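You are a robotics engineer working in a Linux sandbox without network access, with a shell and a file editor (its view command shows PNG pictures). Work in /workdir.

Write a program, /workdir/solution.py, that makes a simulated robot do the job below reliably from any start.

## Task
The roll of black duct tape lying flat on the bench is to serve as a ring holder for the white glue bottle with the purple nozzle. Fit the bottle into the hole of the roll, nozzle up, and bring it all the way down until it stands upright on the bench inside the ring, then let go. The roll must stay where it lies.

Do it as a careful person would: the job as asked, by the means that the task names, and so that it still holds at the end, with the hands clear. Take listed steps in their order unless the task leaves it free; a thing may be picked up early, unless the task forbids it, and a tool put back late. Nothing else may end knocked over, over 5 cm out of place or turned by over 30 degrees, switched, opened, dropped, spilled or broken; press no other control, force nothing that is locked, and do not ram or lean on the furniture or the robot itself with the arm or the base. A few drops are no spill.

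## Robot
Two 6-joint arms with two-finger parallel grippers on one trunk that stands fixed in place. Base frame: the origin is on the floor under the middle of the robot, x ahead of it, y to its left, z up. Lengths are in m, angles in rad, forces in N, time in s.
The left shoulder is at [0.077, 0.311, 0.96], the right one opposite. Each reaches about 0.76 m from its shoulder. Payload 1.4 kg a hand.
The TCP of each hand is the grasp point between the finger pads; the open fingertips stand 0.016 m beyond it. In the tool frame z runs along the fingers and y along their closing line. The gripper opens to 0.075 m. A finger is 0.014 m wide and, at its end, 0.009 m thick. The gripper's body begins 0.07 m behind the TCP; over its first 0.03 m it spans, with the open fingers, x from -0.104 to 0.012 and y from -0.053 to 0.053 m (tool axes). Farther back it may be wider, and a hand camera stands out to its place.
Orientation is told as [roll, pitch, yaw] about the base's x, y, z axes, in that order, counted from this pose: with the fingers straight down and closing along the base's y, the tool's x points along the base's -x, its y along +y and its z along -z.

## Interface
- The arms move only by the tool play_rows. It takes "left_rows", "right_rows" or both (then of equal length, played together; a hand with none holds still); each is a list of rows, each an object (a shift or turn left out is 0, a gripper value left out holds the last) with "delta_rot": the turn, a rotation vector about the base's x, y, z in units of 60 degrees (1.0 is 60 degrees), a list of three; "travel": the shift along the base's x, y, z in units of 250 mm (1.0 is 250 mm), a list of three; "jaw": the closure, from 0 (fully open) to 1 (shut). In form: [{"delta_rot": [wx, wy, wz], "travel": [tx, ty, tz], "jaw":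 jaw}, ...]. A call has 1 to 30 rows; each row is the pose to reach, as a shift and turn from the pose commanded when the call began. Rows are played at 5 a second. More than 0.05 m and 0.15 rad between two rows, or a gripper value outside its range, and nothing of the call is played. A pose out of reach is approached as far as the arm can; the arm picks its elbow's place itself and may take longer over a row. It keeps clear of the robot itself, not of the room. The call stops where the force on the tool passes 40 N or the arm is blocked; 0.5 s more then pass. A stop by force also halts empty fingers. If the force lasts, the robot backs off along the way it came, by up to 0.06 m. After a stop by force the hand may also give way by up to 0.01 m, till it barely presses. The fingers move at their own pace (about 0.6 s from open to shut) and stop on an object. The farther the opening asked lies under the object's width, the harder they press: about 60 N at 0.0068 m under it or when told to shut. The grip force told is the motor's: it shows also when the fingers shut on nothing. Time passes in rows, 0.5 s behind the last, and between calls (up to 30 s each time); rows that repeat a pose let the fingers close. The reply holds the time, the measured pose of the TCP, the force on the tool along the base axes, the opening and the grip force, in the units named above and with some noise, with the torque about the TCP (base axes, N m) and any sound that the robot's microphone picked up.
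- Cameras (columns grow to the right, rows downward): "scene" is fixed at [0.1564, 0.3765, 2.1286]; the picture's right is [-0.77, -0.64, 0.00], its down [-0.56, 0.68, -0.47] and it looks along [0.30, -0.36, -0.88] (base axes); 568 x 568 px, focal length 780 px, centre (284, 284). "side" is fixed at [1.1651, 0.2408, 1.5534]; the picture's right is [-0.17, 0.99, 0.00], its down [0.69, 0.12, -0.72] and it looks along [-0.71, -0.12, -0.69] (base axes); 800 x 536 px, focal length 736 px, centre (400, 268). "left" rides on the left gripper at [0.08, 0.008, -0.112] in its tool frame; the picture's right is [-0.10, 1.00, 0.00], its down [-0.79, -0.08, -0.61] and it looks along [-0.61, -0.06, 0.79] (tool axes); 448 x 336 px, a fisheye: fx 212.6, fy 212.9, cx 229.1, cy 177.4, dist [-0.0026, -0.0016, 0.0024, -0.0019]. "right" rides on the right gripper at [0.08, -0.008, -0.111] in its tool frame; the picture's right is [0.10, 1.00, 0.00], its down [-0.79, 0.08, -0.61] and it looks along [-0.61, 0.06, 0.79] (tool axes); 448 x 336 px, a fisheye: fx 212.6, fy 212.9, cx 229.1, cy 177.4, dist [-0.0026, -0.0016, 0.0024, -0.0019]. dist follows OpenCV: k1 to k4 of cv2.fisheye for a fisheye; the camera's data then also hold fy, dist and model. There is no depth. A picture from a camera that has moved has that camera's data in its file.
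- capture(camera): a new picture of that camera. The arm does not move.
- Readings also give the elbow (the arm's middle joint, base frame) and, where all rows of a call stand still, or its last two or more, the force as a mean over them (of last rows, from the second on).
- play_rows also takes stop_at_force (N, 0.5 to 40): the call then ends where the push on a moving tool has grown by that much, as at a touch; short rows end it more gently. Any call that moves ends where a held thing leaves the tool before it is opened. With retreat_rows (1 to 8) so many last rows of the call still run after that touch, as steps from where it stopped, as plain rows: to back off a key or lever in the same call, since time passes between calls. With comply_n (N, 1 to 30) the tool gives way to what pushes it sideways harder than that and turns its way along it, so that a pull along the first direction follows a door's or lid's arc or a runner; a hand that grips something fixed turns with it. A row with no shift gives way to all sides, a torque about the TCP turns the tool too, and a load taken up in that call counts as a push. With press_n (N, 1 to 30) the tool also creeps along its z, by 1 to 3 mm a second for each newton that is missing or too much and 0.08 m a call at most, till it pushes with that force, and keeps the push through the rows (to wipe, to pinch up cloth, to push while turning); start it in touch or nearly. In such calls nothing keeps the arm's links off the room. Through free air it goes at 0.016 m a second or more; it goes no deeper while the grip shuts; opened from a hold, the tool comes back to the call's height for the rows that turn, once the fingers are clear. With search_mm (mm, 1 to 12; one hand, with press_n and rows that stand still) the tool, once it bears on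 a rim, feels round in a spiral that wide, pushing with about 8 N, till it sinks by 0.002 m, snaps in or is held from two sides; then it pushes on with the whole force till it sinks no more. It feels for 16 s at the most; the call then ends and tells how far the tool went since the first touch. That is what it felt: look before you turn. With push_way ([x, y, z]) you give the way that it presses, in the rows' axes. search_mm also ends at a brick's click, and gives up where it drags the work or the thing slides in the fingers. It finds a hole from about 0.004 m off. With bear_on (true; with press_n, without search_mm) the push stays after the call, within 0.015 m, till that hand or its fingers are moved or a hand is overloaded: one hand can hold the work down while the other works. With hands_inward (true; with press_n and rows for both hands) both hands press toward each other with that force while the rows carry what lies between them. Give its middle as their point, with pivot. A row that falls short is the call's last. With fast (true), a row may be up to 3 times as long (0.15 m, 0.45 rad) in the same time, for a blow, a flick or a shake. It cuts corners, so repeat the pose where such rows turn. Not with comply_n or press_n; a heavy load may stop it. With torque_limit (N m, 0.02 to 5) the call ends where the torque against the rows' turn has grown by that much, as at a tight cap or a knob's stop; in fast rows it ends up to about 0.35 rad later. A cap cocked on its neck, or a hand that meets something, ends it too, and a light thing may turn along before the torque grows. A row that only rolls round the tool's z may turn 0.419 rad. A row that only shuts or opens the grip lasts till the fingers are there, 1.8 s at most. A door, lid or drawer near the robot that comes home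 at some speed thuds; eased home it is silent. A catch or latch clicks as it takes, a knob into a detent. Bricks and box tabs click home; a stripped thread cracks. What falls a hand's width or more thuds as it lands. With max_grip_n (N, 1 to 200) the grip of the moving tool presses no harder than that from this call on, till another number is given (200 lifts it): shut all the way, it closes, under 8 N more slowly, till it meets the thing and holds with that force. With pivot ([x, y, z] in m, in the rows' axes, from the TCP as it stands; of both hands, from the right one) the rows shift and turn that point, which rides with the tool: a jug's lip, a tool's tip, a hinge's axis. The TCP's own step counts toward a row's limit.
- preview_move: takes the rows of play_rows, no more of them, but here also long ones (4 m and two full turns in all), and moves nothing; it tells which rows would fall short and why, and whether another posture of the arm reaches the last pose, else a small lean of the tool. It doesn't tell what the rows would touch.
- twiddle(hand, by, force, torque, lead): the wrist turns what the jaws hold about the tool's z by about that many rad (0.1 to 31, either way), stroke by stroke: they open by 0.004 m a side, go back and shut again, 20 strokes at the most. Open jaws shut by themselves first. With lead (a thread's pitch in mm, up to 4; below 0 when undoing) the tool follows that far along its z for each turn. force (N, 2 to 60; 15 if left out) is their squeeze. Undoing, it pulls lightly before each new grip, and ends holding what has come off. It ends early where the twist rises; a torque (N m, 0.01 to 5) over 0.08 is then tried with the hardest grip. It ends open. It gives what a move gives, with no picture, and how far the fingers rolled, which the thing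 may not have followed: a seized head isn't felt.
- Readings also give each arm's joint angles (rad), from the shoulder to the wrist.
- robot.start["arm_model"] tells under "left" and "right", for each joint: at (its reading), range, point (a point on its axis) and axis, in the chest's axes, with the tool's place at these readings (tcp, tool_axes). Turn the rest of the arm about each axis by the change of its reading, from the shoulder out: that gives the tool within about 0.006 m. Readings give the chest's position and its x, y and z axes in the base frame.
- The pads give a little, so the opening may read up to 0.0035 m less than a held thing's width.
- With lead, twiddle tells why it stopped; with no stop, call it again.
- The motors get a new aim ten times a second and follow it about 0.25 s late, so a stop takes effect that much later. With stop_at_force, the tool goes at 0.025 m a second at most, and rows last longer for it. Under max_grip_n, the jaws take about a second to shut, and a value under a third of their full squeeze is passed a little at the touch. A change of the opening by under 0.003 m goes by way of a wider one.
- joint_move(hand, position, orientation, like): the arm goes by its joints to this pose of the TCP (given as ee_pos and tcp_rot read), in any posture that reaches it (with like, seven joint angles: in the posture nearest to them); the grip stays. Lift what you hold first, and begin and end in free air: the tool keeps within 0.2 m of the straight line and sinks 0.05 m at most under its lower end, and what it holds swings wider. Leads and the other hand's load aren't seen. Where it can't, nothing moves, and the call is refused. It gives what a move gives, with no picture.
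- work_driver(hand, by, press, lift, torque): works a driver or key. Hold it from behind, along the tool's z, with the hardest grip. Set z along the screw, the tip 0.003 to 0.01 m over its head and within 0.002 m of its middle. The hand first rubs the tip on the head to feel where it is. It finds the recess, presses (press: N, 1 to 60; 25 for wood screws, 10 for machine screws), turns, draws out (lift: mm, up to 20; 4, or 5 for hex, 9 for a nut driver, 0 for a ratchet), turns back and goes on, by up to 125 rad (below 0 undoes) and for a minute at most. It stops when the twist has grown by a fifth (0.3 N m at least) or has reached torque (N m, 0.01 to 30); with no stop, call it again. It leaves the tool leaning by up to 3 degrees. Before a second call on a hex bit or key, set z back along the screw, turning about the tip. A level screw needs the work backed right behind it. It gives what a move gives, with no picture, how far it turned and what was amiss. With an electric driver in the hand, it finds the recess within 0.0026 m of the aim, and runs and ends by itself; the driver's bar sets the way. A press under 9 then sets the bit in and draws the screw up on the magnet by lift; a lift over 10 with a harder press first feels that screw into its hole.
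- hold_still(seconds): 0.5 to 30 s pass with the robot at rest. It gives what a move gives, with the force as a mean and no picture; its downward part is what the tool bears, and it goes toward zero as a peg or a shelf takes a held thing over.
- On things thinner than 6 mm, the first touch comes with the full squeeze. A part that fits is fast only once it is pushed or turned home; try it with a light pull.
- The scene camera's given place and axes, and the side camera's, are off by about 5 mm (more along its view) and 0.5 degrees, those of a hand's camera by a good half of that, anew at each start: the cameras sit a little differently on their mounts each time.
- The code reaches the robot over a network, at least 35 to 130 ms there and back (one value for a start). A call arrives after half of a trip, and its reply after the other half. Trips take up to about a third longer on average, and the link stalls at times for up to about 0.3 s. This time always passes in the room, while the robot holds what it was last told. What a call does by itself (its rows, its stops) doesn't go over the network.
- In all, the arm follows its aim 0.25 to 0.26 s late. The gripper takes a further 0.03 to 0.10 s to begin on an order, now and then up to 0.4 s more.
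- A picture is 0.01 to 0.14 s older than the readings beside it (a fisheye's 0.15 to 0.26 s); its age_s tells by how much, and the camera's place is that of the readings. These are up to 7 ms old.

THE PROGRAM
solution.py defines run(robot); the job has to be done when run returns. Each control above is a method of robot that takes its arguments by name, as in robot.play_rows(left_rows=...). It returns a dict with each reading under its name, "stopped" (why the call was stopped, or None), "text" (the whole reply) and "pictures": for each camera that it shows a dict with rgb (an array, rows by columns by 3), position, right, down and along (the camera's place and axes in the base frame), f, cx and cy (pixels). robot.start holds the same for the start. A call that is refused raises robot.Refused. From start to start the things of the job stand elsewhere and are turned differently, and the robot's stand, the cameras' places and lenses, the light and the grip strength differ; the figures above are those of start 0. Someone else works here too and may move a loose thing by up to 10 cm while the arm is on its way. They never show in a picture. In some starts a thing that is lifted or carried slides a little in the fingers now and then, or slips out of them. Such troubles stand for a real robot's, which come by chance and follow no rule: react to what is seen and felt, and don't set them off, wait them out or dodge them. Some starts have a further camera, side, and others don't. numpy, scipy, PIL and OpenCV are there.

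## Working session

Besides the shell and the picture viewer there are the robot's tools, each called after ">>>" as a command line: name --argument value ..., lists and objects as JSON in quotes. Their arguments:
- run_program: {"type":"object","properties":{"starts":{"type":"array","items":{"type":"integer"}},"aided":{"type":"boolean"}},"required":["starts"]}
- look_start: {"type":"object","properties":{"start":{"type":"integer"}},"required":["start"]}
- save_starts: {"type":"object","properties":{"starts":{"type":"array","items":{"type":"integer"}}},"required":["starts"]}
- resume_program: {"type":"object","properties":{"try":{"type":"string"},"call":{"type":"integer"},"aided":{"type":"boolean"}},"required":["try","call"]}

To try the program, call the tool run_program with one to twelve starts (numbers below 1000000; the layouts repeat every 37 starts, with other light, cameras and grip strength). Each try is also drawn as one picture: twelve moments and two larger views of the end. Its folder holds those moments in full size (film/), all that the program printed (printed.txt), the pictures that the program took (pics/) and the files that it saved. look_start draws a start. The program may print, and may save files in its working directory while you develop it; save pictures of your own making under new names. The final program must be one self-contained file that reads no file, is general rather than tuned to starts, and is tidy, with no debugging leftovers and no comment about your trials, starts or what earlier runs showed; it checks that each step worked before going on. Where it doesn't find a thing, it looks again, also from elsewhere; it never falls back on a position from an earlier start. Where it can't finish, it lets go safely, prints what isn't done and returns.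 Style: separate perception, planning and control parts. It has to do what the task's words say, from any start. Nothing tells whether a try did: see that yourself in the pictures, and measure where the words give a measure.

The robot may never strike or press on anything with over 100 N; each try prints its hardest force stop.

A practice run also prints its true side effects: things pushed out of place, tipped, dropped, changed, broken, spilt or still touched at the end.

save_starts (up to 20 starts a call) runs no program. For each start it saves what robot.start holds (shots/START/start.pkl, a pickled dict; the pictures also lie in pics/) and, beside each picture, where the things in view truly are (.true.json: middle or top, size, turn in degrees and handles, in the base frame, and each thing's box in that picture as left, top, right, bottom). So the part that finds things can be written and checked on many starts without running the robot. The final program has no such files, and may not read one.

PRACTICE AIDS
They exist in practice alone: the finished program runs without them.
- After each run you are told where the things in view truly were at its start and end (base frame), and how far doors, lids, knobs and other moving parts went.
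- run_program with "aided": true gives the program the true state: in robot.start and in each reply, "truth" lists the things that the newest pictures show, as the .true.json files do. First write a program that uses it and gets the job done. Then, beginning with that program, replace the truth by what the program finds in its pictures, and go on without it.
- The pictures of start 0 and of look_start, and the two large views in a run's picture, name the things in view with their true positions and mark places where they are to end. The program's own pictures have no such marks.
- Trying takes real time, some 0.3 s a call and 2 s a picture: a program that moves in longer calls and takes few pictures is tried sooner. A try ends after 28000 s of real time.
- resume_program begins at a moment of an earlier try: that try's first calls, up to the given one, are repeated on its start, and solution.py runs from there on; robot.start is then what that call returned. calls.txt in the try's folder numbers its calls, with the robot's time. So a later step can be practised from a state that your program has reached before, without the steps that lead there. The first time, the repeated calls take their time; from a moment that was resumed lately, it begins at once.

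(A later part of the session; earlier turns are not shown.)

```bash
cd /workdir && ls && wc -l src/*.py && cat src/a_geom.py src/b_shapes.py
```

```text
an1.py
an2.py
an3.py
an4.py
an5.py
base.py
build.sh
cal0.py
cal1.py
cal_ims.pkl
cal_poses.pkl
dbg.py
edit.py
exp1.py
exp2.py
exp3.py
exp4.py
mont.py
old
pics
pl.py
reach.py
rep.py
runs
seq.py
shots
show.py
slips.py
solution.py
src
start0
stats.py
summ.py
t_cap.py
t_find.py
t_find2.py
t_moved.py
t_plan.py
tune1.py
v
  161 src/a_geom.py
  160 src/b_shapes.py
  208 src/c_fit.py
  205 src/c_fit_old.py
   76 src/d_arm0.py
   79 src/d_find.py
  166 src/e_world.py
  202 src/f_plan.py
  102 src/g_arm.py
  257 src/h_job.py
  144 src/z_debug.py
 1760 total
import cv2
import numpy as np

# ----------------------------------------------------------------------------
# Geometry
# ----------------------------------------------------------------------------

UP = np.array([0.0, 0.0, 1.0])
FINGERS_DOWN = np.diag([-1.0, 1.0, -1.0])


def rotation(vector):
    return cv2.Rodrigues(np.asarray(vector, float))[0]


def rotation_vector(matrix):
    axis = 0.5 * np.array([matrix[2, 1] - matrix[1, 2], matrix[0, 2] - matrix[2, 0],
                           matrix[1, 0] - matrix[0, 1]])
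    sine, cosine = np.linalg.norm(axis), 0.5 * (np.trace(matrix) - 1)
    if cosine < -0.99:
        return cv2.Rodrigues(np.ascontiguousarray(matrix))[0].ravel()
    return axis if sine < 1e-9 else axis * np.arctan2(sine, cosine) / sine


def squared_up(axes):
    """The rotation nearest to axes that were rounded."""
    left, _, right = np.linalg.svd(axes)
    return left @ right


def unit(vectors):
    return vectors / np.maximum(np.linalg.norm(vectors, axis=-1, keepdims=True), 1e-12)


def level(angle):
    """Horizontal unit vector with this compass angle."""
    return np.array([np.cos(angle), np.sin(angle), 0.0])


def bearing(vector):
    return np.arctan2(vector[1], vector[0])


def wrap(angle, period=2 * np.pi):
    return (angle + period / 2) % period - period / 2


class Pose:
    """A place p and axes R (columns)."""

    def __init__(self, p=(0.0, 0.0, 0.0), R=None):
        self.p = np.array(p, float)
        self.R = np.eye(3) if R is None else np.array(R, float)

    def __matmul__(self, other):
        return Pose(self.R @ other.p + self.p, self.R @ other.R)

    def inverse(self):
        return Pose(-self.R.T @ self.p, self.R.T)

    def apply(self, points):
        return np.asarray(points) @ self.R.T + self.p

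    def moved(self, shift=(0.0, 0.0, 0.0), turn=(0.0, 0.0, 0.0)):
        return Pose(self.p + shift, rotation(turn) @ self.R)

    def minus(self, other):
        """Shift and turn that lead from the other pose to this one."""
        return np.r_[self.p - other.p, rotation_vector(self.R @ other.R.T)]

    def toward(self, other, share):
        step = share * other.minus(self)
        return self.moved(step[:3], step[3:])

    @property
    def yaw(self):
        return bearing(self.R[:, 0])

    @property
    def heading(self):
        """Of a tool: the compass angle that its fingers point to."""
        return bearing(np.cross(self.R[:, 1], UP))

    @property
    def tilt(self):
        return np.arccos(np.clip(self.R[2, 2], -1, 1))


def steps_between(start, goal, stride):
    """Poses on the straight way to the goal, a stride apart at most; 1 rad counts as 0.3 m."""
    change = goal.minus(start)
    count = int(max(np.linalg.norm(change[:3]), 0.3 * np.linalg.norm(change[3:])) / stride) + 1
    return [start.toward(goal, k / count) for k in range(1, count + 1)]


def upright(place, yaw=0.0):
    return Pose(place, rotation(yaw * UP))


def tool_pose(place, heading, dip):
    """Fingers along the heading, dipping below the horizontal, closing horizontally."""
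    return Pose(place, rotation(heading * UP) @ rotation([0, dip - np.pi / 2, 0]) @ FINGERS_DOWN)


def backed(tool, back, rise):
    """A tool's pose drawn back level against its heading, and raised."""
    return tool.moved(rise * UP - back * level(tool.heading))


def distance(a, b):
    """Horizontal distance between two places."""
    return np.linalg.norm((a - b)[..., :2], axis=-1)


class Chain:
    """Kinematics of one arm, as its motors read it."""

    def __init__(self, start, side):
        model = start["arm_model"][side]
        chest = Pose(start["chest position"], np.array(start["chest axes"]).T)
        self.home = np.array(model["at"])
        self.limits = np.array(model["range"])
        self.points = chest.apply(model["point"])
        self.axes = unit(np.array(model["axis"]) @ chest.R.T)
        self.tool = chest @ Pose(model["tcp"], squared_up(np.array(model["tool_axes"]).T))
        self.root = self.points[0]

    def links(self, joints):
        """The tool's pose, and a point and the direction of every joint's axis."""
        frame, points, axes = Pose(), [], []
        for point, axis, change in zip(self.points, self.axes, joints - self.home):
            points.append(frame.apply(point))
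            axes.append(frame.R @ axis)
            turn = rotation(axis * change)
            frame = frame @ Pose(point - turn @ point, turn)
        return frame @ self.tool, np.array(points), np.array(axes)

    def forward(self, joints):
        return self.links(joints)[0]

    def spare_reach(self, joints):
        """How much farther from the shoulder the wrist could go."""
        shoulder, elbow, wrist = self.links(joints)[1][[1, 3, 4]]
        return np.linalg.norm(elbow - shoulder) + np.linalg.norm(wrist - elbow) - np.linalg.norm(wrist - shoulder)

    def inverse(self, goal, seed=None):
        """Joint angles for the goal, or None where it is out of reach."""
        joints, miss = np.array(self.home if seed is None else seed), np.inf
        for _ in range(40):
            pose, points, axes = self.links(joints)
            error = goal.minus(pose) * [1, 1, 1, 0.3, 0.3, 0.3]
            last, miss = miss, np.linalg.norm(error)
            if miss < 5e-5:
                return joints
            if miss > last:
                break
            jacobian = np.vstack([np.cross(axes, pose.p - points).T, 0.3 * axes.T])
            step = jacobian.T @ np.linalg.solve(jacobian @ jacobian.T + 2e-5 * np.eye(6), error)
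            step *= min(1.0, 0.4 / max(np.abs(step).max(), 1e-9))
            joints = np.clip(joints + step, *self.limits.T)
        return None


# ----------------------------------------------------------------------------
# Shapes of the things
# ----------------------------------------------------------------------------

# What an edge looks like, going from its inner to its outer side.
ANY_STEP, PURPLE_ENDS, DARK_ENDS, BROWN_ENDS = range(4)


class Loft:
    """A solid of stacked superellipses: rows of height, half length, half width, exponent."""

    def __init__(self, rows, hole=0.0):
        self.rows, self.hole = np.array(rows), hole
        self.height = self.rows[-1, 0]
        self.centre = 0.5 * self.height * UP
        self.radius = np.hypot(0.5 * self.height, self.rows[:, 1].max())
        angles = np.linspace(0, 2 * np.pi, 121)
        points, normals = [], []
        for low, high in zip(self.rows[:-1], self.rows[1:]):
            count = 2 + int(np.linalg.norm((high - low)[:3]) / 0.0025)
            strip = np.array([self.section(row, angles) for row in np.linspace(low, high, count)])
            points.append(strip)
            normals.append(unit(np.cross(np.gradient(strip, axis=1), np.gradient(strip, axis=0))))
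        ends = np.ones_like(points[0][:1]) * UP
        self.points = np.concatenate([points[0][:1], *points, points[-1][-1:]])
        self.normals = np.concatenate([-ends, *normals, ends])
        self.marks = []

    @staticmethod
    def section(row, angles):
        z, a, b, n = row
        x, y = np.cos(angles), np.sin(angles)
        scale = (np.abs(x) ** n + np.abs(y) ** n) ** (-1 / n)
        return np.stack(np.broadcast_arrays(a * scale * x, b * scale * y, z), axis=-1)

    def row_at(self, z):
        return [z] + [np.interp(z, self.rows[:, 0], column) for column in self.rows.T[1:]]

    def contains(self, points):
        x, y, z = np.moveaxis(points, -1, 0)
        _, a, b, n = self.row_at(z)
        return ((z > 0) & (z < self.height) & (x * x + y * y >= self.hole ** 2)
                & (np.abs(x / a) ** n + np.abs(y / b) ** n < 1))

    def mark(self, points, facing, outward, kind):
        """Adds a line on the surface where the colour changes."""
        self.marks.append((points, np.gradient(points, axis=0), facing + 0 * points,
                           outward + 0 * points, kind))

    def outline_kind(self, points):
        raise NotImplementedError

    def is_round(self, kinds):
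        """Which edges look the same from every side."""
        raise NotImplementedError

    def edges(self, eye):
        """Points of the outline and the marks seen from the eye, the way across each, its kind."""
        facing = np.sum(self.normals * (eye - self.points), axis=-1)
        points, across = [], []
        for a, b in ((np.s_[:, :-1], np.s_[:, 1:]), (np.s_[:-1], np.s_[1:])):
            flips = facing[a] * facing[b] < 0
            share = (facing[a][flips] / (facing[a][flips] - facing[b][flips]))[:, None]
            points.append((1 - share) * self.points[a][flips] + share * self.points[b][flips])
            across.append((1 - share) * self.normals[a][flips] + share * self.normals[b][flips])
        kinds = [self.outline_kind(part) for part in points]
        for line, tangent, normal, outward, kind in self.marks:
            sight = unit(eye - line)
            way = np.cross(tangent, sight)
            way *= np.sign(np.sum(way * outward, axis=1))[:, None]
            seen = np.sum(sight * normal, axis=1) > 0.25
            points.append(line[seen])
            across.append(way[seen])
            kinds.append(np.full(seen.sum(), kind))
        return np.concatenate(points), unit(np.concatenate(across)), np.concatenate(kinds)


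class BottleShape(Loft):
    """The glue bottle: origin under its middle, x along its long side."""

    ROWS = [(0.0000, 0.0298, 0.0165, 2.65), (0.0015, 0.0319, 0.0188, 2.65), (0.0045, 0.0326, 0.0206, 2.65),
            (0.0120, 0.0330, 0.0209, 2.65), (0.0920, 0.0332, 0.0210, 2.65), (0.0970, 0.0326, 0.0206, 2.65),
            (0.1020, 0.0305, 0.0192, 2.65), (0.1080, 0.0266, 0.0168, 2.55), (0.1150, 0.0215, 0.0153, 2.50),
            (0.1220, 0.0168, 0.0145, 2.20), (0.1280, 0.0133, 0.0130, 2.00), (0.1329, 0.0122, 0.0122, 2.00),
            (0.1334, 0.0147, 0.0147, 2.00), (0.1482, 0.0147, 0.0147, 2.00), (0.1513, 0.0074, 0.0074, 2.00),
            (0.1750, 0.0028, 0.0028, 2.00)]
    CAP_BOTTOM, CAP_MIDDLE = 0.1334, 0.141
    # The two labels: angle round the body of the middle and to each side, lower and upper edge.
    LABELS = [(-np.pi / 2, 1.097, 0.0132, 0.0882), (np.pi / 2, 0.936, 0.0161, 0.0769)]

    def __init__(self):
        super().__init__(self.ROWS)
        for side, half, bottom, top in self.LABELS:
            for z, way in ((bottom, -UP), (top, UP)):
                line = self.section(self.row_at(z), side + np.linspace(-half, half, 36))
                self.mark(line, unit(np.cross(np.gradient(line, axis=0), UP)), way, DARK_ENDS)
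            for sign in (-1, 1):
                heights = np.linspace(bottom + 0.002, top - 0.002, 36)
                line = self.section(self.row_at(heights), side + sign * half)
                onward = self.section(self.row_at(heights), side + sign * half + 0.01) - line
                self.mark(line, unit(np.cross(onward, UP)), sign * onward, DARK_ENDS)
        rim = self.section(self.row_at(self.CAP_BOTTOM), np.linspace(0, 2 * np.pi, 60))
        self.mark(rim, unit(rim * [1, 1, 0]), -UP, PURPLE_ENDS)

    def outline_kind(self, points):
        return np.where(points[:, 2] > self.CAP_BOTTOM - 1e-4, PURPLE_ENDS, ANY_STEP)

    def is_round(self, kinds):
        return kinds == PURPLE_ENDS


class RollShape(Loft):
    """The tape roll: origin under the middle of its hole."""

    OUTER, CORE, HOLE, HEIGHT = 0.0480, 0.0399, 0.0370, 0.0497

    def __init__(self):
        super().__init__([(z, self.OUTER, self.OUTER, 2.0) for z in (0.0, self.HEIGHT)], self.HOLE)
        for radius, kind in ((self.CORE, BROWN_ENDS), (self.HOLE, DARK_ENDS)):
            line = self.section((self.HEIGHT, radius, radius, 2.0), np.linspace(0, 2 * np.pi, 120))
            self.mark(line, UP, line * [1, 1, 0], kind)
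        rim = self.section(self.rows[-1], np.linspace(0, 2 * np.pi, 120))
        self.mark(rim, unit(rim * [1, 1, 0]), UP, DARK_ENDS)

    def outline_kind(self, points):
        return np.full(len(points), DARK_ENDS)

    def is_round(self, kinds):
        return np.full(len(kinds), True)


class HandShape:
    """A rough solid of a gripper in its tool frame, for what it hides and what it may touch."""

    centre, radius = np.array([-0.01, 0.0, -0.09]), 0.15
    CAMERA = np.array([0.08, 0.0, -0.12])
    # Balls that enclose the open fingers, the body, the wrist and the camera: x, y, z, radius.
    BALLS = np.array([(0.0, 0.043, 0.006, 0.012), (0.0, -0.043, 0.006, 0.012),
                      (-0.015, 0.045, -0.035, 0.028), (-0.015, -0.045, -0.035, 0.028),
                      (-0.075, 0.03, -0.1, 0.04), (-0.075, -0.03, -0.1, 0.04),
                      (-0.02, 0.03, -0.1, 0.04), (-0.02, -0.03, -0.1, 0.04),
                      (-0.045, 0.0, -0.17, 0.05), (-0.07, 0.0, -0.23, 0.06),
                      (0.035, 0.0, -0.14, 0.025), (*CAMERA, 0.028)])

    def __init__(self, opening):
        self.opening = opening

    def contains(self, points):
        x, y, z = np.moveaxis(points, -1, 0)
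        back = (0.016 - z) / 0.086
        beside = np.abs(y) - self.opening / 2
        fingers = ((back > -0.03) & (back < 1) & (x < 0.008 + 0.008 * back) & (x > -0.008 - 0.06 * back)
                   & (beside > 0) & (beside < 0.010 + 0.03 * back))
        body = (z < -0.068) & (z > -0.2) & (x < 0.018) & (x > -0.104) & (np.abs(y) < 0.06)
        return fingers | body | (np.linalg.norm(points - self.CAMERA, axis=-1) < 0.022)


BOTTLE, ROLL = BottleShape(), RollShape()
```

```bash
cd /workdir && cat src/c_fit.py src/d_find.py
```

```text
# ----------------------------------------------------------------------------
# Perception: fitting the shapes to pictures
# ----------------------------------------------------------------------------

class Body:
    """Something with a pose, which may ride on another body. A shape makes it show in pictures."""

    def __init__(self, pose, shape=None, carrier=None):
        self.shape, self.carrier = shape, carrier
        self.pose = pose

    @property
    def pose(self):
        return self.carrier.pose @ self.local if self.carrier else self.local

    @pose.setter
    def pose(self, pose):
        self.local = self.carrier.pose.inverse() @ pose if self.carrier else pose

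    def ride_on(self, carrier):
        pose, self.carrier = self.pose, carrier
        self.pose = pose

    def lineage(self):
        return [self] + (self.carrier.lineage() if self.carrier else [])


def slack(shift, turn):
    """How far a pose may be off: along and about x, y and z."""
    return np.r_[np.broadcast_to(shift, 3), np.broadcast_to(turn, 3)]


def camera_pose(picture):
    axes = np.column_stack([picture["right"], picture["down"], picture["along"]])
    return Pose(picture["position"], squared_up(axes))


class View(Body):
    """A picture with its camera; the pose's axes are right, down and along."""

    def __init__(self, picture, pose, carrier=None):
        super().__init__(pose, carrier=carrier)
        self.focal = np.array([picture["f"], picture.get("fy", picture["f"])], float)
        self.middle = np.array([picture["cx"], picture["cy"]], float) - 0.5
        self.fisheye = picture.get("model") == "fisheye"
        self.dist = np.array(picture.get("dist", ()), float)
        self.rgb = picture["rgb"]
        red, green, blue = np.moveaxis(cv2.GaussianBlur(self.rgb.astype(np.float32), (0, 0), 0.6), -1, 0)
        grey = (red + green + blue) / 3
        purple = np.clip(np.minimum(blue - green, 2 * (red - green)) / (blue + 25), 0, 1)
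        brown = np.clip((red - blue) / (red + 25), 0, 1)
        self.layers = np.dstack([grey / 255, purple, brown])

    def project(self, points):
        local = self.pose.inverse().apply(points)
        if self.fisheye:
            off = np.maximum(np.hypot(local[..., 0], local[..., 1]), 1e-9)
            angle = np.arctan2(off, local[..., 2])
            scale = angle * np.polyval(np.r_[self.dist[::-1], 1], np.minimum(angle, 1.3) ** 2) / off
        else:
            scale = 1 / np.maximum(local[..., 2], 1e-3)
        return local[..., :2] * scale[..., None] * self.focal + self.middle

    def shows(self, pixels, margin=3):
        height, width = self.layers.shape[:2]
        inside = np.all((pixels > margin) & (pixels < np.array([width, height]) - 1 - margin), axis=-1)
        if self.fisheye:
            inside &= np.linalg.norm(pixels - self.middle, axis=-1) < 0.49 * width - margin
        return inside

    def sample(self, pixels):
        grid = pixels.reshape(len(pixels), -1, 2).astype(np.float32)
        values = cv2.remap(self.layers, grid, None, cv2.INTER_LINEAR, borderMode=cv2.BORDER_REPLICATE)
        return values.reshape(pixels.shape[:-1] + (3,))


def hidden(eye, points, bodies):
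    """Which points lie behind one of the bodies."""
    result = np.zeros(len(points), bool)
    for body in bodies:
        frame, shape = body.pose.inverse(), body.shape
        local = frame.apply(points)
        sight = frame.apply(eye) - local
        length = np.linalg.norm(sight, axis=1)
        sight /= length[:, None]
        middle = np.sum((shape.centre - local) * sight, axis=1)
        half = shape.radius ** 2 - np.sum((shape.centre - local) ** 2, axis=1) + middle ** 2
        half = np.sqrt(np.maximum(half, 0))
        near, far = np.maximum(middle - half, 0.002), np.minimum(middle + half, length - 0.04)
        rays = np.flatnonzero((far > near) & ~result)
        steps = np.linspace(near[rays], far[rays], 28, axis=1)
        result[rays] = shape.contains(local[rays, None] + steps[..., None] * sight[rays, None]).any(axis=1)
    return result


def step_height(change, brightness, kinds):
    """How much a change of a view's layers across an edge looks like that kind of edge."""
    grey, purple, brown = np.moveaxis(change, -1, 0)
    grey = grey / (0.25 + 0.5 * brightness)
    return np.choose(kinds, [
        np.sqrt(grey ** 2 + 0.2 * (purple ** 2 + brown ** 2)),
        np.maximum(-purple, 0) * (0.6 + 2 * np.abs(grey)),
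        np.maximum(grey, 0),
        np.maximum(-brown - grey, 0) * (brown < 0)])


class Edges:
    """A thing's edges as one view should show them, and the picture's steps near each."""

    def __init__(self, view, thing, scenery, reach=5):
        self.view, self.thing = view, thing
        local, across, kinds = thing.shape.edges(thing.pose.inverse().apply(view.pose.p))
        pixels = view.project(thing.pose.apply(local))
        keep = np.unique(np.round(pixels / 2.5).astype(int) @ [4, 40000] + kinds, return_index=True)[1]
        keep = keep[view.shows(pixels[keep])]
        outside = thing.pose.apply(local[keep] + 0.0008 * across[keep])
        keep = keep[~hidden(view.pose.p, outside, {thing, *scenery})]
        self.local, self.across, self.kinds, self.pixels = local[keep], across[keep], kinds[keep], pixels[keep]
        self.count = len(keep)
        self.normals = unit(view.project(thing.pose.apply(self.local + 0.0005 * self.across)) - self.pixels)
        self.reach = reach
        self.offsets = self.strength = np.zeros((0, 1))
        if self.count:
            self.find_steps()

    def find_steps(self):
        """Across each edge point: where steps of the right kind sit, and how clear they are."""
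        along = np.arange(-self.reach - 1.5, self.reach + 1.75, 0.5)
        line = self.pixels[:, None] + along[:, None] * self.normals[:, None]
        tangent = self.normals[:, None, ::-1] * [1, -1]
        values = np.mean([self.view.sample(line + k * tangent) for k in (-1.2, 0.0, 1.2)], axis=0)
        brightness = values[..., 0].mean(axis=1, keepdims=True)
        height = step_height(values[:, 4:] - values[:, :-4], brightness, self.kinds[:, None])
        before, here, after = height[:, :-2], height[:, 1:-1], height[:, 2:]
        peak = (here > before) & (here >= after) & self.view.shows(line[:, 3:-3], margin=1)
        self.offsets = along[3:-3] + peak * 0.25 * (after - before) / np.maximum(2 * here - before - after, 1e-6)
        self.strength = peak * here ** 2 / (here ** 2 + 0.10 ** 2)

    def match(self, spread):
        """Offset from each edge point to the steps near it, and how far they are trusted."""
        pixels = self.view.project(self.thing.pose.apply(self.local))
        gaps = self.offsets - np.sum((pixels - self.pixels) * self.normals, axis=1)[:, None]
        votes = self.strength * np.exp(-0.5 * (gaps / spread) ** 2)
        total = votes.sum(axis=1)
        return np.sum(votes * gaps, axis=1) / (total + 1e-9), total / (total + 0.25)

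    def slopes(self):
        """The edge points, and the pixels that each moves across its edge when it is shifted."""
        points = self.thing.pose.apply(self.local)
        moved = self.view.project(points[:, None] + 1e-4 * np.eye(3)) - self.view.project(points)[:, None]
        return points, np.sum(moved * self.normals[:, None], axis=-1) / 1e-4

    def support(self):
        """For each edge point, how much better than chance the picture has a step on it."""
        near = np.max(self.strength * np.exp(-0.5 * (self.offsets / 0.9) ** 2), axis=1)
        return near - 0.55 * self.strength.sum(axis=1) / self.reach


def fit(slacks, views, things, scenery, spreads):
    """Moves the bodies in slacks till the things' edges lie on the pictures' steps.

    The spreads are the widths in pixels within which steps attract, stage by stage.
    """
    slots = {body: slice(6 * k, 6 * k + 6) for k, body in enumerate(slacks)}
    beliefs = {body: Body(body.pose, carrier=body.carrier) for body in slacks}

    def belief_equations(body):
        rows = np.zeros((6, 6 * len(slots)))
        rows[:, slots[body]] = np.eye(6)
        return np.c_[rows, beliefs[body].pose.minus(body.pose)] / slacks[body][:, None]

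    def edge_equations(edges, spread):
        gaps, trust = edges.match(spread)
        points, slopes = edges.slopes()
        rows = np.zeros((edges.count, 6 * len(slots)))
        for end, sign in ((edges.thing, 1), (edges.view, -1)):
            for body in slots.keys() & end.lineage():
                rows[:, slots[body]] += sign * np.c_[slopes, np.cross(points - body.pose.p, slopes)]
        return np.c_[rows, gaps] * np.sqrt(trust)[:, None] / (1.5 * spread)

    for spread in spreads:
        found = [Edges(view, thing, scenery, int(2.5 * spread + 2)) for view in views for thing in things]
        for _ in range(4):
            system = np.vstack([belief_equations(body) for body in slots]
                               + [edge_equations(edges, spread) for edges in found if edges.count])
            rows, errors = system[:, :-1], system[:, -1]
            step = np.linalg.solve(rows.T @ rows, rows.T @ errors)
            for body, slot in slots.items():
                body.pose = body.pose.moved(step[slot][:3], step[slot][3:])


def agreement(views, things, scenery):
    """How well the things' edges show in the views: about 0.1 by chance, 0.3 and more when right."""
    support = np.concatenate([Edges(view, thing, scenery).support() for view in views for thing in things])
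    return support.sum() / (len(support) + 10)


def fit_from_best(body, starts, leeway, views, things, scenery, spreads):
    """Fits one body from each starting pose and leaves it at the best result."""
    results = []
    for start in starts:
        body.pose = start
        fit({body: leeway}, views, things, scenery, spreads)
        results.append((agreement(views, things, scenery), body.pose))
    score, body.pose = max(results, key=lambda result: result[0])
    return score


# ----------------------------------------------------------------------------
# Perception: searching the pictures
# ----------------------------------------------------------------------------

BENCH = 0.80
FOUND = 0.27
WORK_AREA = np.mgrid[0.34:0.96:0.007, -0.56:0.56:0.007, BENCH:BENCH + 0.5].reshape(3, -1).T


def rate(view, points, across, kinds, width):
    """For each trial placing of edge points (first axis), how well the picture steps across them."""
    pixels = view.project(points)
    normals = unit(view.project(points + 0.0005 * across) - pixels)
    inner, outer = view.sample(pixels - width * normals), view.sample(pixels + width * normals)
    height = step_height(outer - inner, 0.5 * (inner + outer)[..., 0], kinds)
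    return np.mean(view.shows(pixels) * height ** 2 / (height ** 2 + 0.25 ** 2), axis=-1)


def peaks(trials, scores, apart, count):
    """The best few trials that differ from each other by more than apart."""
    scores, best = np.array(scores), []
    while len(best) < count and scores.size and scores.max() > 0:
        best.append(trials[np.argmax(scores)])
        scores[np.linalg.norm(trials - best[-1], axis=1) <= apart] = 0
    return best


def thinned(count, most):
    return np.linspace(0, count - 1, min(count, most)).astype(int)


def likely_places(view, shape):
    """Places on the bench where the round part of the shape matches the picture best."""
    places = WORK_AREA[view.shows(view.project(WORK_AREA + shape.centre), margin=0)]
    if not len(places):
        return []
    sight = places - view.pose.p
    distance = np.median(np.linalg.norm(sight[:, :2], axis=1))
    points, across, kinds = shape.edges(np.array([-distance, 0, view.pose.p[2] - BENCH]))
    keep = np.flatnonzero(shape.is_round(kinds))
    keep = keep[thinned(len(keep), 70)]
    forward = unit(sight * [1, 1, 0])
    axes = np.stack([forward, np.cross(UP, forward), UP + 0 * forward], axis=1)
    scores = rate(view, points[keep] @ axes + places[:, None], across[keep] @ axes, kinds[keep], 2.5)
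    return peaks(places, scores, 0.025, 4)


def find(view, shape, scenery):
    """Searches a whole picture for a thing standing on the bench; gives its pose or None."""
    yaws = np.radians(np.arange(0, 360, 30)) if shape is BOTTLE else [0.0]
    leeway = slack([0.02, 0.02, 0.03], 0.06) if view.carrier else slack([0.02, 0.02, 0.006], 0.01)
    leeway[5] = 0.4
    best, pose = FOUND, None
    for place in likely_places(view, shape):
        thing = Body(upright(place), shape)
        starts = [upright(place, yaw) for yaw in yaws]
        score = fit_from_best(thing, starts, leeway, [view], [thing], scenery, (2.5, 1.5, 1.0))
        if score > best:
            best, pose = score, upright([*thing.pose.p[:2], BENCH], thing.pose.yaw)
    return pose


def likely_turns(view, things, scenery, span):
    """Turns of a camera about itself that lay the things' edges best on its picture."""
    found = [Edges(view, thing, scenery) for thing in things]
    keep = thinned(sum(edges.count for edges in found), 160)
    if len(keep) < 20:
        return []
    eye = view.pose.p
    points = np.concatenate([edges.thing.pose.apply(edges.local) for edges in found])[keep] - eye
    across = np.concatenate([edges.across @ edges.thing.pose.R.T for edges in found])[keep]
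    kinds = np.concatenate([edges.kinds for edges in found])[keep]
    swings = np.arange(-span, span, 0.012)
    turns = np.stack(np.meshgrid(swings, swings, [-0.3 * span, 0, 0.3 * span]), axis=-1).reshape(-1, 3)
    turns = turns @ view.pose.R.T
    matrices = np.array([rotation(turn) for turn in turns])
    return peaks(turns, rate(view, points @ matrices + eye, across @ matrices, kinds, 3.0), 0.05, 3)
```

```bash
cd /workdir && cat src/e_world.py src/f_plan.py
```

```text
# ----------------------------------------------------------------------------
# Perception: keeping track of the things and the hands
# ----------------------------------------------------------------------------

SIDES = ("left", "right")
CONFIRMED = 0.17
# How far the bottle may be from where it is thought to be, and how far it may have sunk besides.
STANDING = slack([0.004, 0.004, 0.0005], [0.003, 0.003, 0.15]), 0.0
HELD = slack([0.001, 0.001, 0.003], [0.01, 0.01, 0.1]), 0.018
RELEASED = slack(0.004, [0.04, 0.04, 0.15]), 0.0
SLIPPED = slack(0.004, [0.04, 0.04, 0.15]), 0.12


class Setback(Exception):
    """A step did not work; the message says what was seen or felt."""


def tool_reading(reply, side):
    roll, pitch, yaw = reply[side + "_tcp_rot"]
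    axes = rotation([0, 0, yaw]) @ rotation([0, pitch, 0]) @ rotation([roll, 0, 0])
    return Pose(reply[side + "_ee_pos"], axes @ FINGERS_DOWN)


def tool_angles(pose):
    """Roll, pitch and yaw of a tool's pose, as the robot counts them."""
    turn = pose.R @ FINGERS_DOWN
    return np.array([np.arctan2(turn[2, 1], turn[2, 2]), -np.arcsin(turn[2, 0]), bearing(turn[:, 0])]).tolist()


def on_bench(place):
    return np.r_[place[:2], BENCH]


class Hand(Body):
    """A gripper's true pose. It rides on the motors' reading, off by what the pictures show.

    The doubt in that offset, up to 1, grows as the hand moves and shrinks with each look.
    """

    def __init__(self, start, side):
        reading = tool_reading(start, side)
        super().__init__(reading, HandShape(start[side + "_opening"]), Body(reading))
        self.mount = reading.inverse() @ camera_pose(start["pictures"][side])
        self.doubt = 1.0

    def follow(self, reading):
        step = reading.minus(self.carrier.pose)
        self.doubt = min(1.0, self.doubt + np.linalg.norm(step[:3]) / 0.35 + np.linalg.norm(step[3:]) / 1.5)
        self.carrier.pose = reading

    def reading_for(self, pose):
        return pose @ self.local.inverse()

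    def leeway(self):
        return self.doubt * slack(0.010, 0.06)


class World:
    """Where the bottle, the roll and the hands are, as far as the pictures tell."""

    def __init__(self, robot):
        self.robot = robot
        self.fixed_cameras = sorted(set(robot.start["pictures"]) - set(SIDES))
        self.hands = {side: Hand(robot.start, side) for side in SIDES}
        self.bottle, self.roll = Body(Pose(), BOTTLE), Body(Pose(), ROLL)
        self.things = [self.bottle, self.roll]
        self.scenery = [*self.things, *self.hands.values()]
        self.overseer = None

    def view(self, camera):
        picture = self.robot.capture(camera=camera)["pictures"][camera]
        hand = self.hands.get(camera)
        if hand is None:
            return View(picture, camera_pose(picture))
        hand.follow(camera_pose(picture) @ hand.mount.inverse())
        return View(picture, hand.pose @ hand.mount, hand)

    def survey(self, cameras):
        """Searches for both things afresh, if possible in one picture. Tells whether it found them."""
        for hand in self.hands.values():
            hand.local, hand.doubt = Pose(), 1.0
        bottle = roll = self.overseer = None
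        for camera in cameras:
            view, scenery = self.view(camera), list(self.hands.values())
            seen_bottle = find(view, BOTTLE, scenery)
            seen_roll = find(view, ROLL, scenery + ([Body(seen_bottle, BOTTLE)] if seen_bottle else []))
            bottle, roll = seen_bottle or bottle, seen_roll or roll
            if seen_bottle and seen_roll:
                self.overseer = camera if camera in self.fixed_cameras else None
                break
        if bottle and roll:
            self.bottle.pose, self.roll.pose = bottle, roll
        return bool(bottle and roll)

    def follow_moves(self):
        """Tells whether the fixed camera that found the things shows one elsewhere now, and notes where."""
        moved = False
        if self.overseer:
            view = self.view(self.overseer)
            for thing in self.things:
                others = [body for body in self.scenery if body is not thing]
                seen = None if thing.carrier else find(view, thing.shape, others)
                if seen and 0.012 < distance(seen.p, thing.pose.p) < 0.13:
                    thing.pose, moved = seen, True
        return moved

    def look(self, state):
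        """Measures the things and the hands with both hand cameras."""
        leeway, slide = state
        views = [self.view(side) for side in SIDES]
        before = [(body, body.local) for body in self.scenery]
        for view in views:
            if view.carrier.doubt > 0.3:
                self.find_hand(view)
        if slide:
            starts = [self.bottle.pose.moved(-depth * UP) for depth in np.arange(0, slide + 0.001, 0.006)]
            fit_from_best(self.bottle, starts, leeway, views, [self.bottle], self.scenery, (4.0, 2.5, 1.5))
        slacks = {hand: hand.leeway() for hand in self.hands.values()}
        slacks.update({self.bottle: leeway, self.roll: slack([0.001, 0.001, 0.0001], 0.0005)})
        fit(slacks, views, self.things, self.scenery, (4.0, 2.5, 1.5, 1.0, 1.0))
        try:
            self.confirm(views)
        except Setback:
            for body, local in before:
                body.local = local
            raise
        for hand in self.hands.values():
            hand.doubt = 0.1

    def find_hand(self, view):
        """Corrects a hand that has moved far, by the things that its camera shows."""
        hand, eye = view.carrier, view.pose.p
        things = [thing for thing in self.things if thing.carrier is not hand]
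        turns = likely_turns(view, things, self.scenery, 0.18 * hand.doubt)
        starts = [Pose(eye - rotation(turn) @ eye, rotation(turn)) @ hand.pose for turn in turns]
        before = hand.pose
        score = fit_from_best(hand, [before, *starts], hand.leeway(), [view], things, self.scenery,
                              (5.0, 3.5, 2.5, 1.5))
        if score < CONFIRMED:
            hand.pose = before

    def confirm(self, views):
        for thing, name in zip(self.things, ("bottle", "roll")):
            if agreement(views, [thing], self.scenery) < CONFIRMED:
                raise Setback(f"the {name} does not show where it was expected")
        for view, side in zip(views, SIDES):
            rim = Edges(view, self.roll, self.scenery).support()
            if agreement([view], self.things, self.scenery) < CONFIRMED or len(rim) > 60 and rim.mean() < 0.15:
                raise Setback(f"the {side} camera does not show the things where they were expected")

    def off_centre(self):
        """How far the bottle's foot is, seen from above, from the middle of the hole."""
        return distance(self.bottle.pose.p, self.roll.pose.p)

    def misfit(self):
        """The same, but across the bottle, where it has twice the room, it counts half."""
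        along, across, _ = self.bottle.pose.R.T @ (on_bench(self.bottle.pose.p) - self.roll.pose.p)
        return np.hypot(along, 0.5 * across)

    def bottle_stands(self):
        return abs(self.bottle.pose.p[2] - BENCH) < 0.005 and self.bottle.pose.tilt < 0.08

    def bottle_is_in_ring(self):
        return self.bottle_stands() and self.off_centre() < 0.016


# ----------------------------------------------------------------------------
# Planning
# ----------------------------------------------------------------------------

BODY_GRIP, CAP_GRIP = 0.084, BOTTLE.CAP_MIDDLE
# The dips of the fingers to try for each height of grip, with a cost for each.
DIPS = {BODY_GRIP: {0.44: 0.0, 0.35: 0.5, 0.54: 0.5}, CAP_GRIP: {0.44: 0.0, 0.26: 0.5, 0.09: 1.5}}
MOST_SKEW = 0.55
OVER_BOTTLE = BOTTLE.height + 0.025
RETREAT = (0.11, 0.03)
CARRY_HEIGHT, HOP_HEIGHT, BESIDE_ROLL = 0.012, ROLL.HEIGHT + 0.018, 0.10
STAGING_COST, CAP_INSERTION_COST, FAILURE_COST = 3.0, 14.0, 1.5


class Transfer:
    """One way to take the bottle and set it down again, in the ring or at a better place."""

    def __init__(self, side, height, dip, heading, place, last_heading, cost):
        self.side, self.height, self.dip, self.cost = side, height, dip, cost
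        self.heading, self.place, self.last_heading = heading, place, last_heading

    def tool(self, foot, heading):
        return tool_pose(foot + self.height * UP, heading, self.dip)

    def approach(self, bottle):
        """Three poses: well back and above the bottle's tip, just before the bottle, and round it."""
        grasp = tool_pose(bottle.apply(self.height * UP), self.heading, self.dip)
        return [backed(grasp, 0.13, OVER_BOTTLE - self.height), backed(grasp, 0.075, 0.005), backed(grasp, -0.002, 0.0)]


def other(side):
    return SIDES[1 - SIDES.index(side)]


def way_through(poses, stride=0.03):
    return poses[:1] + [pose for a, b in zip(poses, poses[1:]) for pose in steps_between(a, b, stride)]


def hand_balls(poses):
    centres = np.concatenate([pose.apply(HandShape.BALLS[:, :3]) for pose in poses])
    return centres, np.tile(HandShape.BALLS[:, 3], len(poses))


def clearance(poses, things=(), other_hand=()):
    """Least room between a hand at these poses and the bench, the things and the other hand."""
    centres, radii = hand_balls(poses)
    room = centres[:, 2] - BENCH
    for thing in things:
        local = thing.pose.inverse().apply(centres)
        beside = np.maximum(np.hypot(local[:, 0], local[:, 1]) - thing.shape.rows[:, 1].max(), 0)
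        room = np.minimum(room, np.hypot(beside, np.maximum(local[:, 2] - thing.shape.height, 0)))
    if other_hand:
        others, sizes = hand_balls(other_hand)
        gaps = np.linalg.norm(centres[:, None] - others, axis=-1) - sizes
        room = np.minimum(room, gaps.min(axis=1) - 0.025)
    return np.min(room - radii)


class Planner:
    def __init__(self, start, world):
        self.chains = {side: Chain(start, side) for side in SIDES}
        self.world = world
        self.known_holds = {}
        self.failures = []

    def reaches(self, side, poses):
        chain, joints = self.chains[side], None
        for pose in poses:
            joints = chain.inverse(self.world.hands[side].reading_for(pose), joints)
            if joints is None or chain.spare_reach(joints) < 0.003:
                return False
        return True

    def holds(self, side, foot, height, dip):
        """The headings at which an arm can hold a bottle standing there, with a cost for each."""
        key = (side, *np.round(foot, 3), height, dip)
        if key not in self.known_holds:
            chain, holds = self.chains[side], {}
            top = height + (HOP_HEIGHT if height == BODY_GRIP else CARRY_HEIGHT)
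            for swing in np.radians(np.arange(-60, 61, 10)):
                heading = bearing(foot - chain.root) + swing
                joints = chain.inverse(tool_pose(foot + top * UP, heading, dip))
                if joints is not None:
                    stretch = max(0.05 - chain.spare_reach(joints), 0) / 0.025
                    holds[heading] = (swing / 0.7) ** 2 + stretch ** 3
            self.known_holds[key] = holds
        return self.known_holds[key]

    def transfers(self, side, height, foot, place):
        failures = sum((failed.side, failed.height) == (side, height) for failed in self.failures)
        for dip, cost in DIPS[height].items():
            for heading, first_cost in self.holds(side, foot, height, dip).items():
                for last_heading, last_cost in self.holds(side, place, height, dip).items():
                    total = cost + first_cost + last_cost + 0.5 * (last_heading - heading) ** 2
                    yield Transfer(side, height, dip, heading, place, last_heading, total + FAILURE_COST * failures)

    def beside_roll(self, foot):
        """Where the bottle, carried low from there, is raised to get over the rim."""
        roll = self.world.roll.pose.p
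        return roll + (foot - roll) * min(1.0, BESIDE_ROLL / distance(foot, roll))

    def goes_into_ring(self, transfer):
        return distance(transfer.place, self.world.roll.pose.p) < ROLL.HOLE

    def carrying_poses(self, transfer, foot):
        feet = [transfer.place + CARRY_HEIGHT * UP, transfer.place]
        if self.goes_into_ring(transfer):
            beside = self.beside_roll(foot)
            feet = [beside + CARRY_HEIGHT * UP, beside + HOP_HEIGHT * UP,
                    transfer.place + HOP_HEIGHT * UP, transfer.place]
        poses = [transfer.tool(foot + CARRY_HEIGHT * UP, transfer.heading)]
        poses += [transfer.tool(place, transfer.last_heading) for place in feet]
        return poses + [backed(poses[-1], *RETREAT)]

    def best(self, transfers, bottle):
        """The cheapest of the transfers whose whole way is free and within reach."""
        for transfer in sorted(transfers, key=lambda transfer: transfer.cost):
            poses = transfer.approach(bottle) + self.carrying_poses(transfer, bottle.p)
            if clearance(way_through(poses), [self.world.roll]) > 0.012 and self.reaches(transfer.side, poses):
                return transfer
        return None

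    def insertion(self, bottle, height):
        """The best way to put the bottle from this pose straight into the ring."""
        transfers = []
        for side in SIDES:
            for transfer in self.transfers(side, height, bottle.p, self.world.roll.pose.p):
                skew = abs(wrap(transfer.heading - bottle.yaw, np.pi))
                transfer.cost += (skew / 0.35) ** 2 if height == BODY_GRIP else CAP_INSERTION_COST
                if height == CAP_GRIP or skew < MOST_SKEW:
                    transfers.append(transfer)
        return self.best(transfers, bottle)

    def staging(self, bottle):
        """The best way to turn the bottle by its cap, or bring it nearer, for a grip on its body.

        It is set down only on the line to the roll, where the bench is sure to be.
        """
        transfers = []
        beside = self.beside_roll(bottle.p)
        for place in np.linspace(bottle.p, beside, 1 + int(distance(bottle.p, beside) / 0.05)):
            for chain in self.chains.values():
                yaw = bearing(place - chain.root)
                sequel = self.insertion(upright(place, yaw), BODY_GRIP)
                for side in SIDES if sequel else ():
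                    for transfer in self.transfers(side, CAP_GRIP, bottle.p, place):
                        skew = wrap(bottle.yaw + transfer.last_heading - transfer.heading - yaw, np.pi)
                        transfer.cost += STAGING_COST + sequel.cost + (skew / 0.2) ** 2
                        transfer.cost += 5 * distance(place, bottle.p)
                        if abs(skew) < 0.5 * MOST_SKEW:
                            transfers.append(transfer)
        return self.best(transfers, bottle)

    def next_transfer(self):
        bottle = self.world.bottle.pose
        direct = self.insertion(bottle, BODY_GRIP)
        if direct and direct.cost < STAGING_COST:
            return direct
        options = [option for option in (direct, self.staging(bottle), self.insertion(bottle, CAP_GRIP)) if option]
        if not options:
            raise Setback("no arm can take the bottle to the roll")
        return min(options, key=lambda option: option.cost)

    def rest_pose(self, side):
        outward = np.sign(self.chains[side].root[1])
        return tool_pose([0.30, 0.36 * outward, BENCH + 0.24], -0.5 * outward, 0.95)

    def overlook_pose(self, side):
        outward = np.sign(self.chains[side].root[1])
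        return tool_pose([0.44, 0.18 * outward, BENCH + 0.33], -0.15 * outward, 1.1)

    def watch_pose(self, side, working_poses):
        """A pose for the free hand that shows the things from the side, clear of the working hand."""
        roll, outward = self.world.roll.pose, np.sign(self.chains[side].root[1])
        rim = roll.apply(ROLL.section(ROLL.rows[-1], np.linspace(0, 2 * np.pi, 24)))
        working, options = way_through(working_poses), []
        for heading in -outward * np.radians(np.arange(20, 91, 10)):
            for gap in np.arange(0.18, 0.52, 0.04):
                pose = tool_pose(roll.p - gap * level(heading) + 0.16 * UP, heading, 0.7)
                blocked = hidden(pose.apply(HandShape.CAMERA), rim, [self.world.bottle]).mean()
                parallel = abs(np.cos(heading - working[-1].heading))
                swing = heading - bearing(pose.p - self.chains[side].root)
                options.append((gap + 0.3 * blocked + 0.15 * parallel ** 2 + 0.05 * swing ** 2, pose))
        for _, pose in sorted(options, key=lambda option: option[0]):
            if clearance([pose], self.world.things, working) > 0.04 and self.reaches(side, [pose]):
                return pose
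        return self.rest_pose(side)

    def route(self, side, goal):
        """Waypoints that bring an empty hand to the goal without touching anything."""
        start, rest = self.world.hands[side].pose, self.rest_pose(side)
        obstacles = self.world.things, [self.world.hands[other(side)].pose]
        room = min(0.03, clearance([start, goal], *obstacles) - 0.003)
        away, near = backed(start, 0.08, 0.04), backed(goal, 0.08, 0.04)
        high = [Pose([*pose.p[:2], BENCH + 0.3], pose.R) for pose in (start, goal)]
        for vias in ([], [near], [away], [away, near], [rest], [away, rest, near], high):
            way = way_through([start, *vias, goal])
            if clearance(way, *obstacles) > room and self.reaches(side, way[1:]):
                return [*vias, goal]
        raise Setback(f"the {side} hand has no free way")
```

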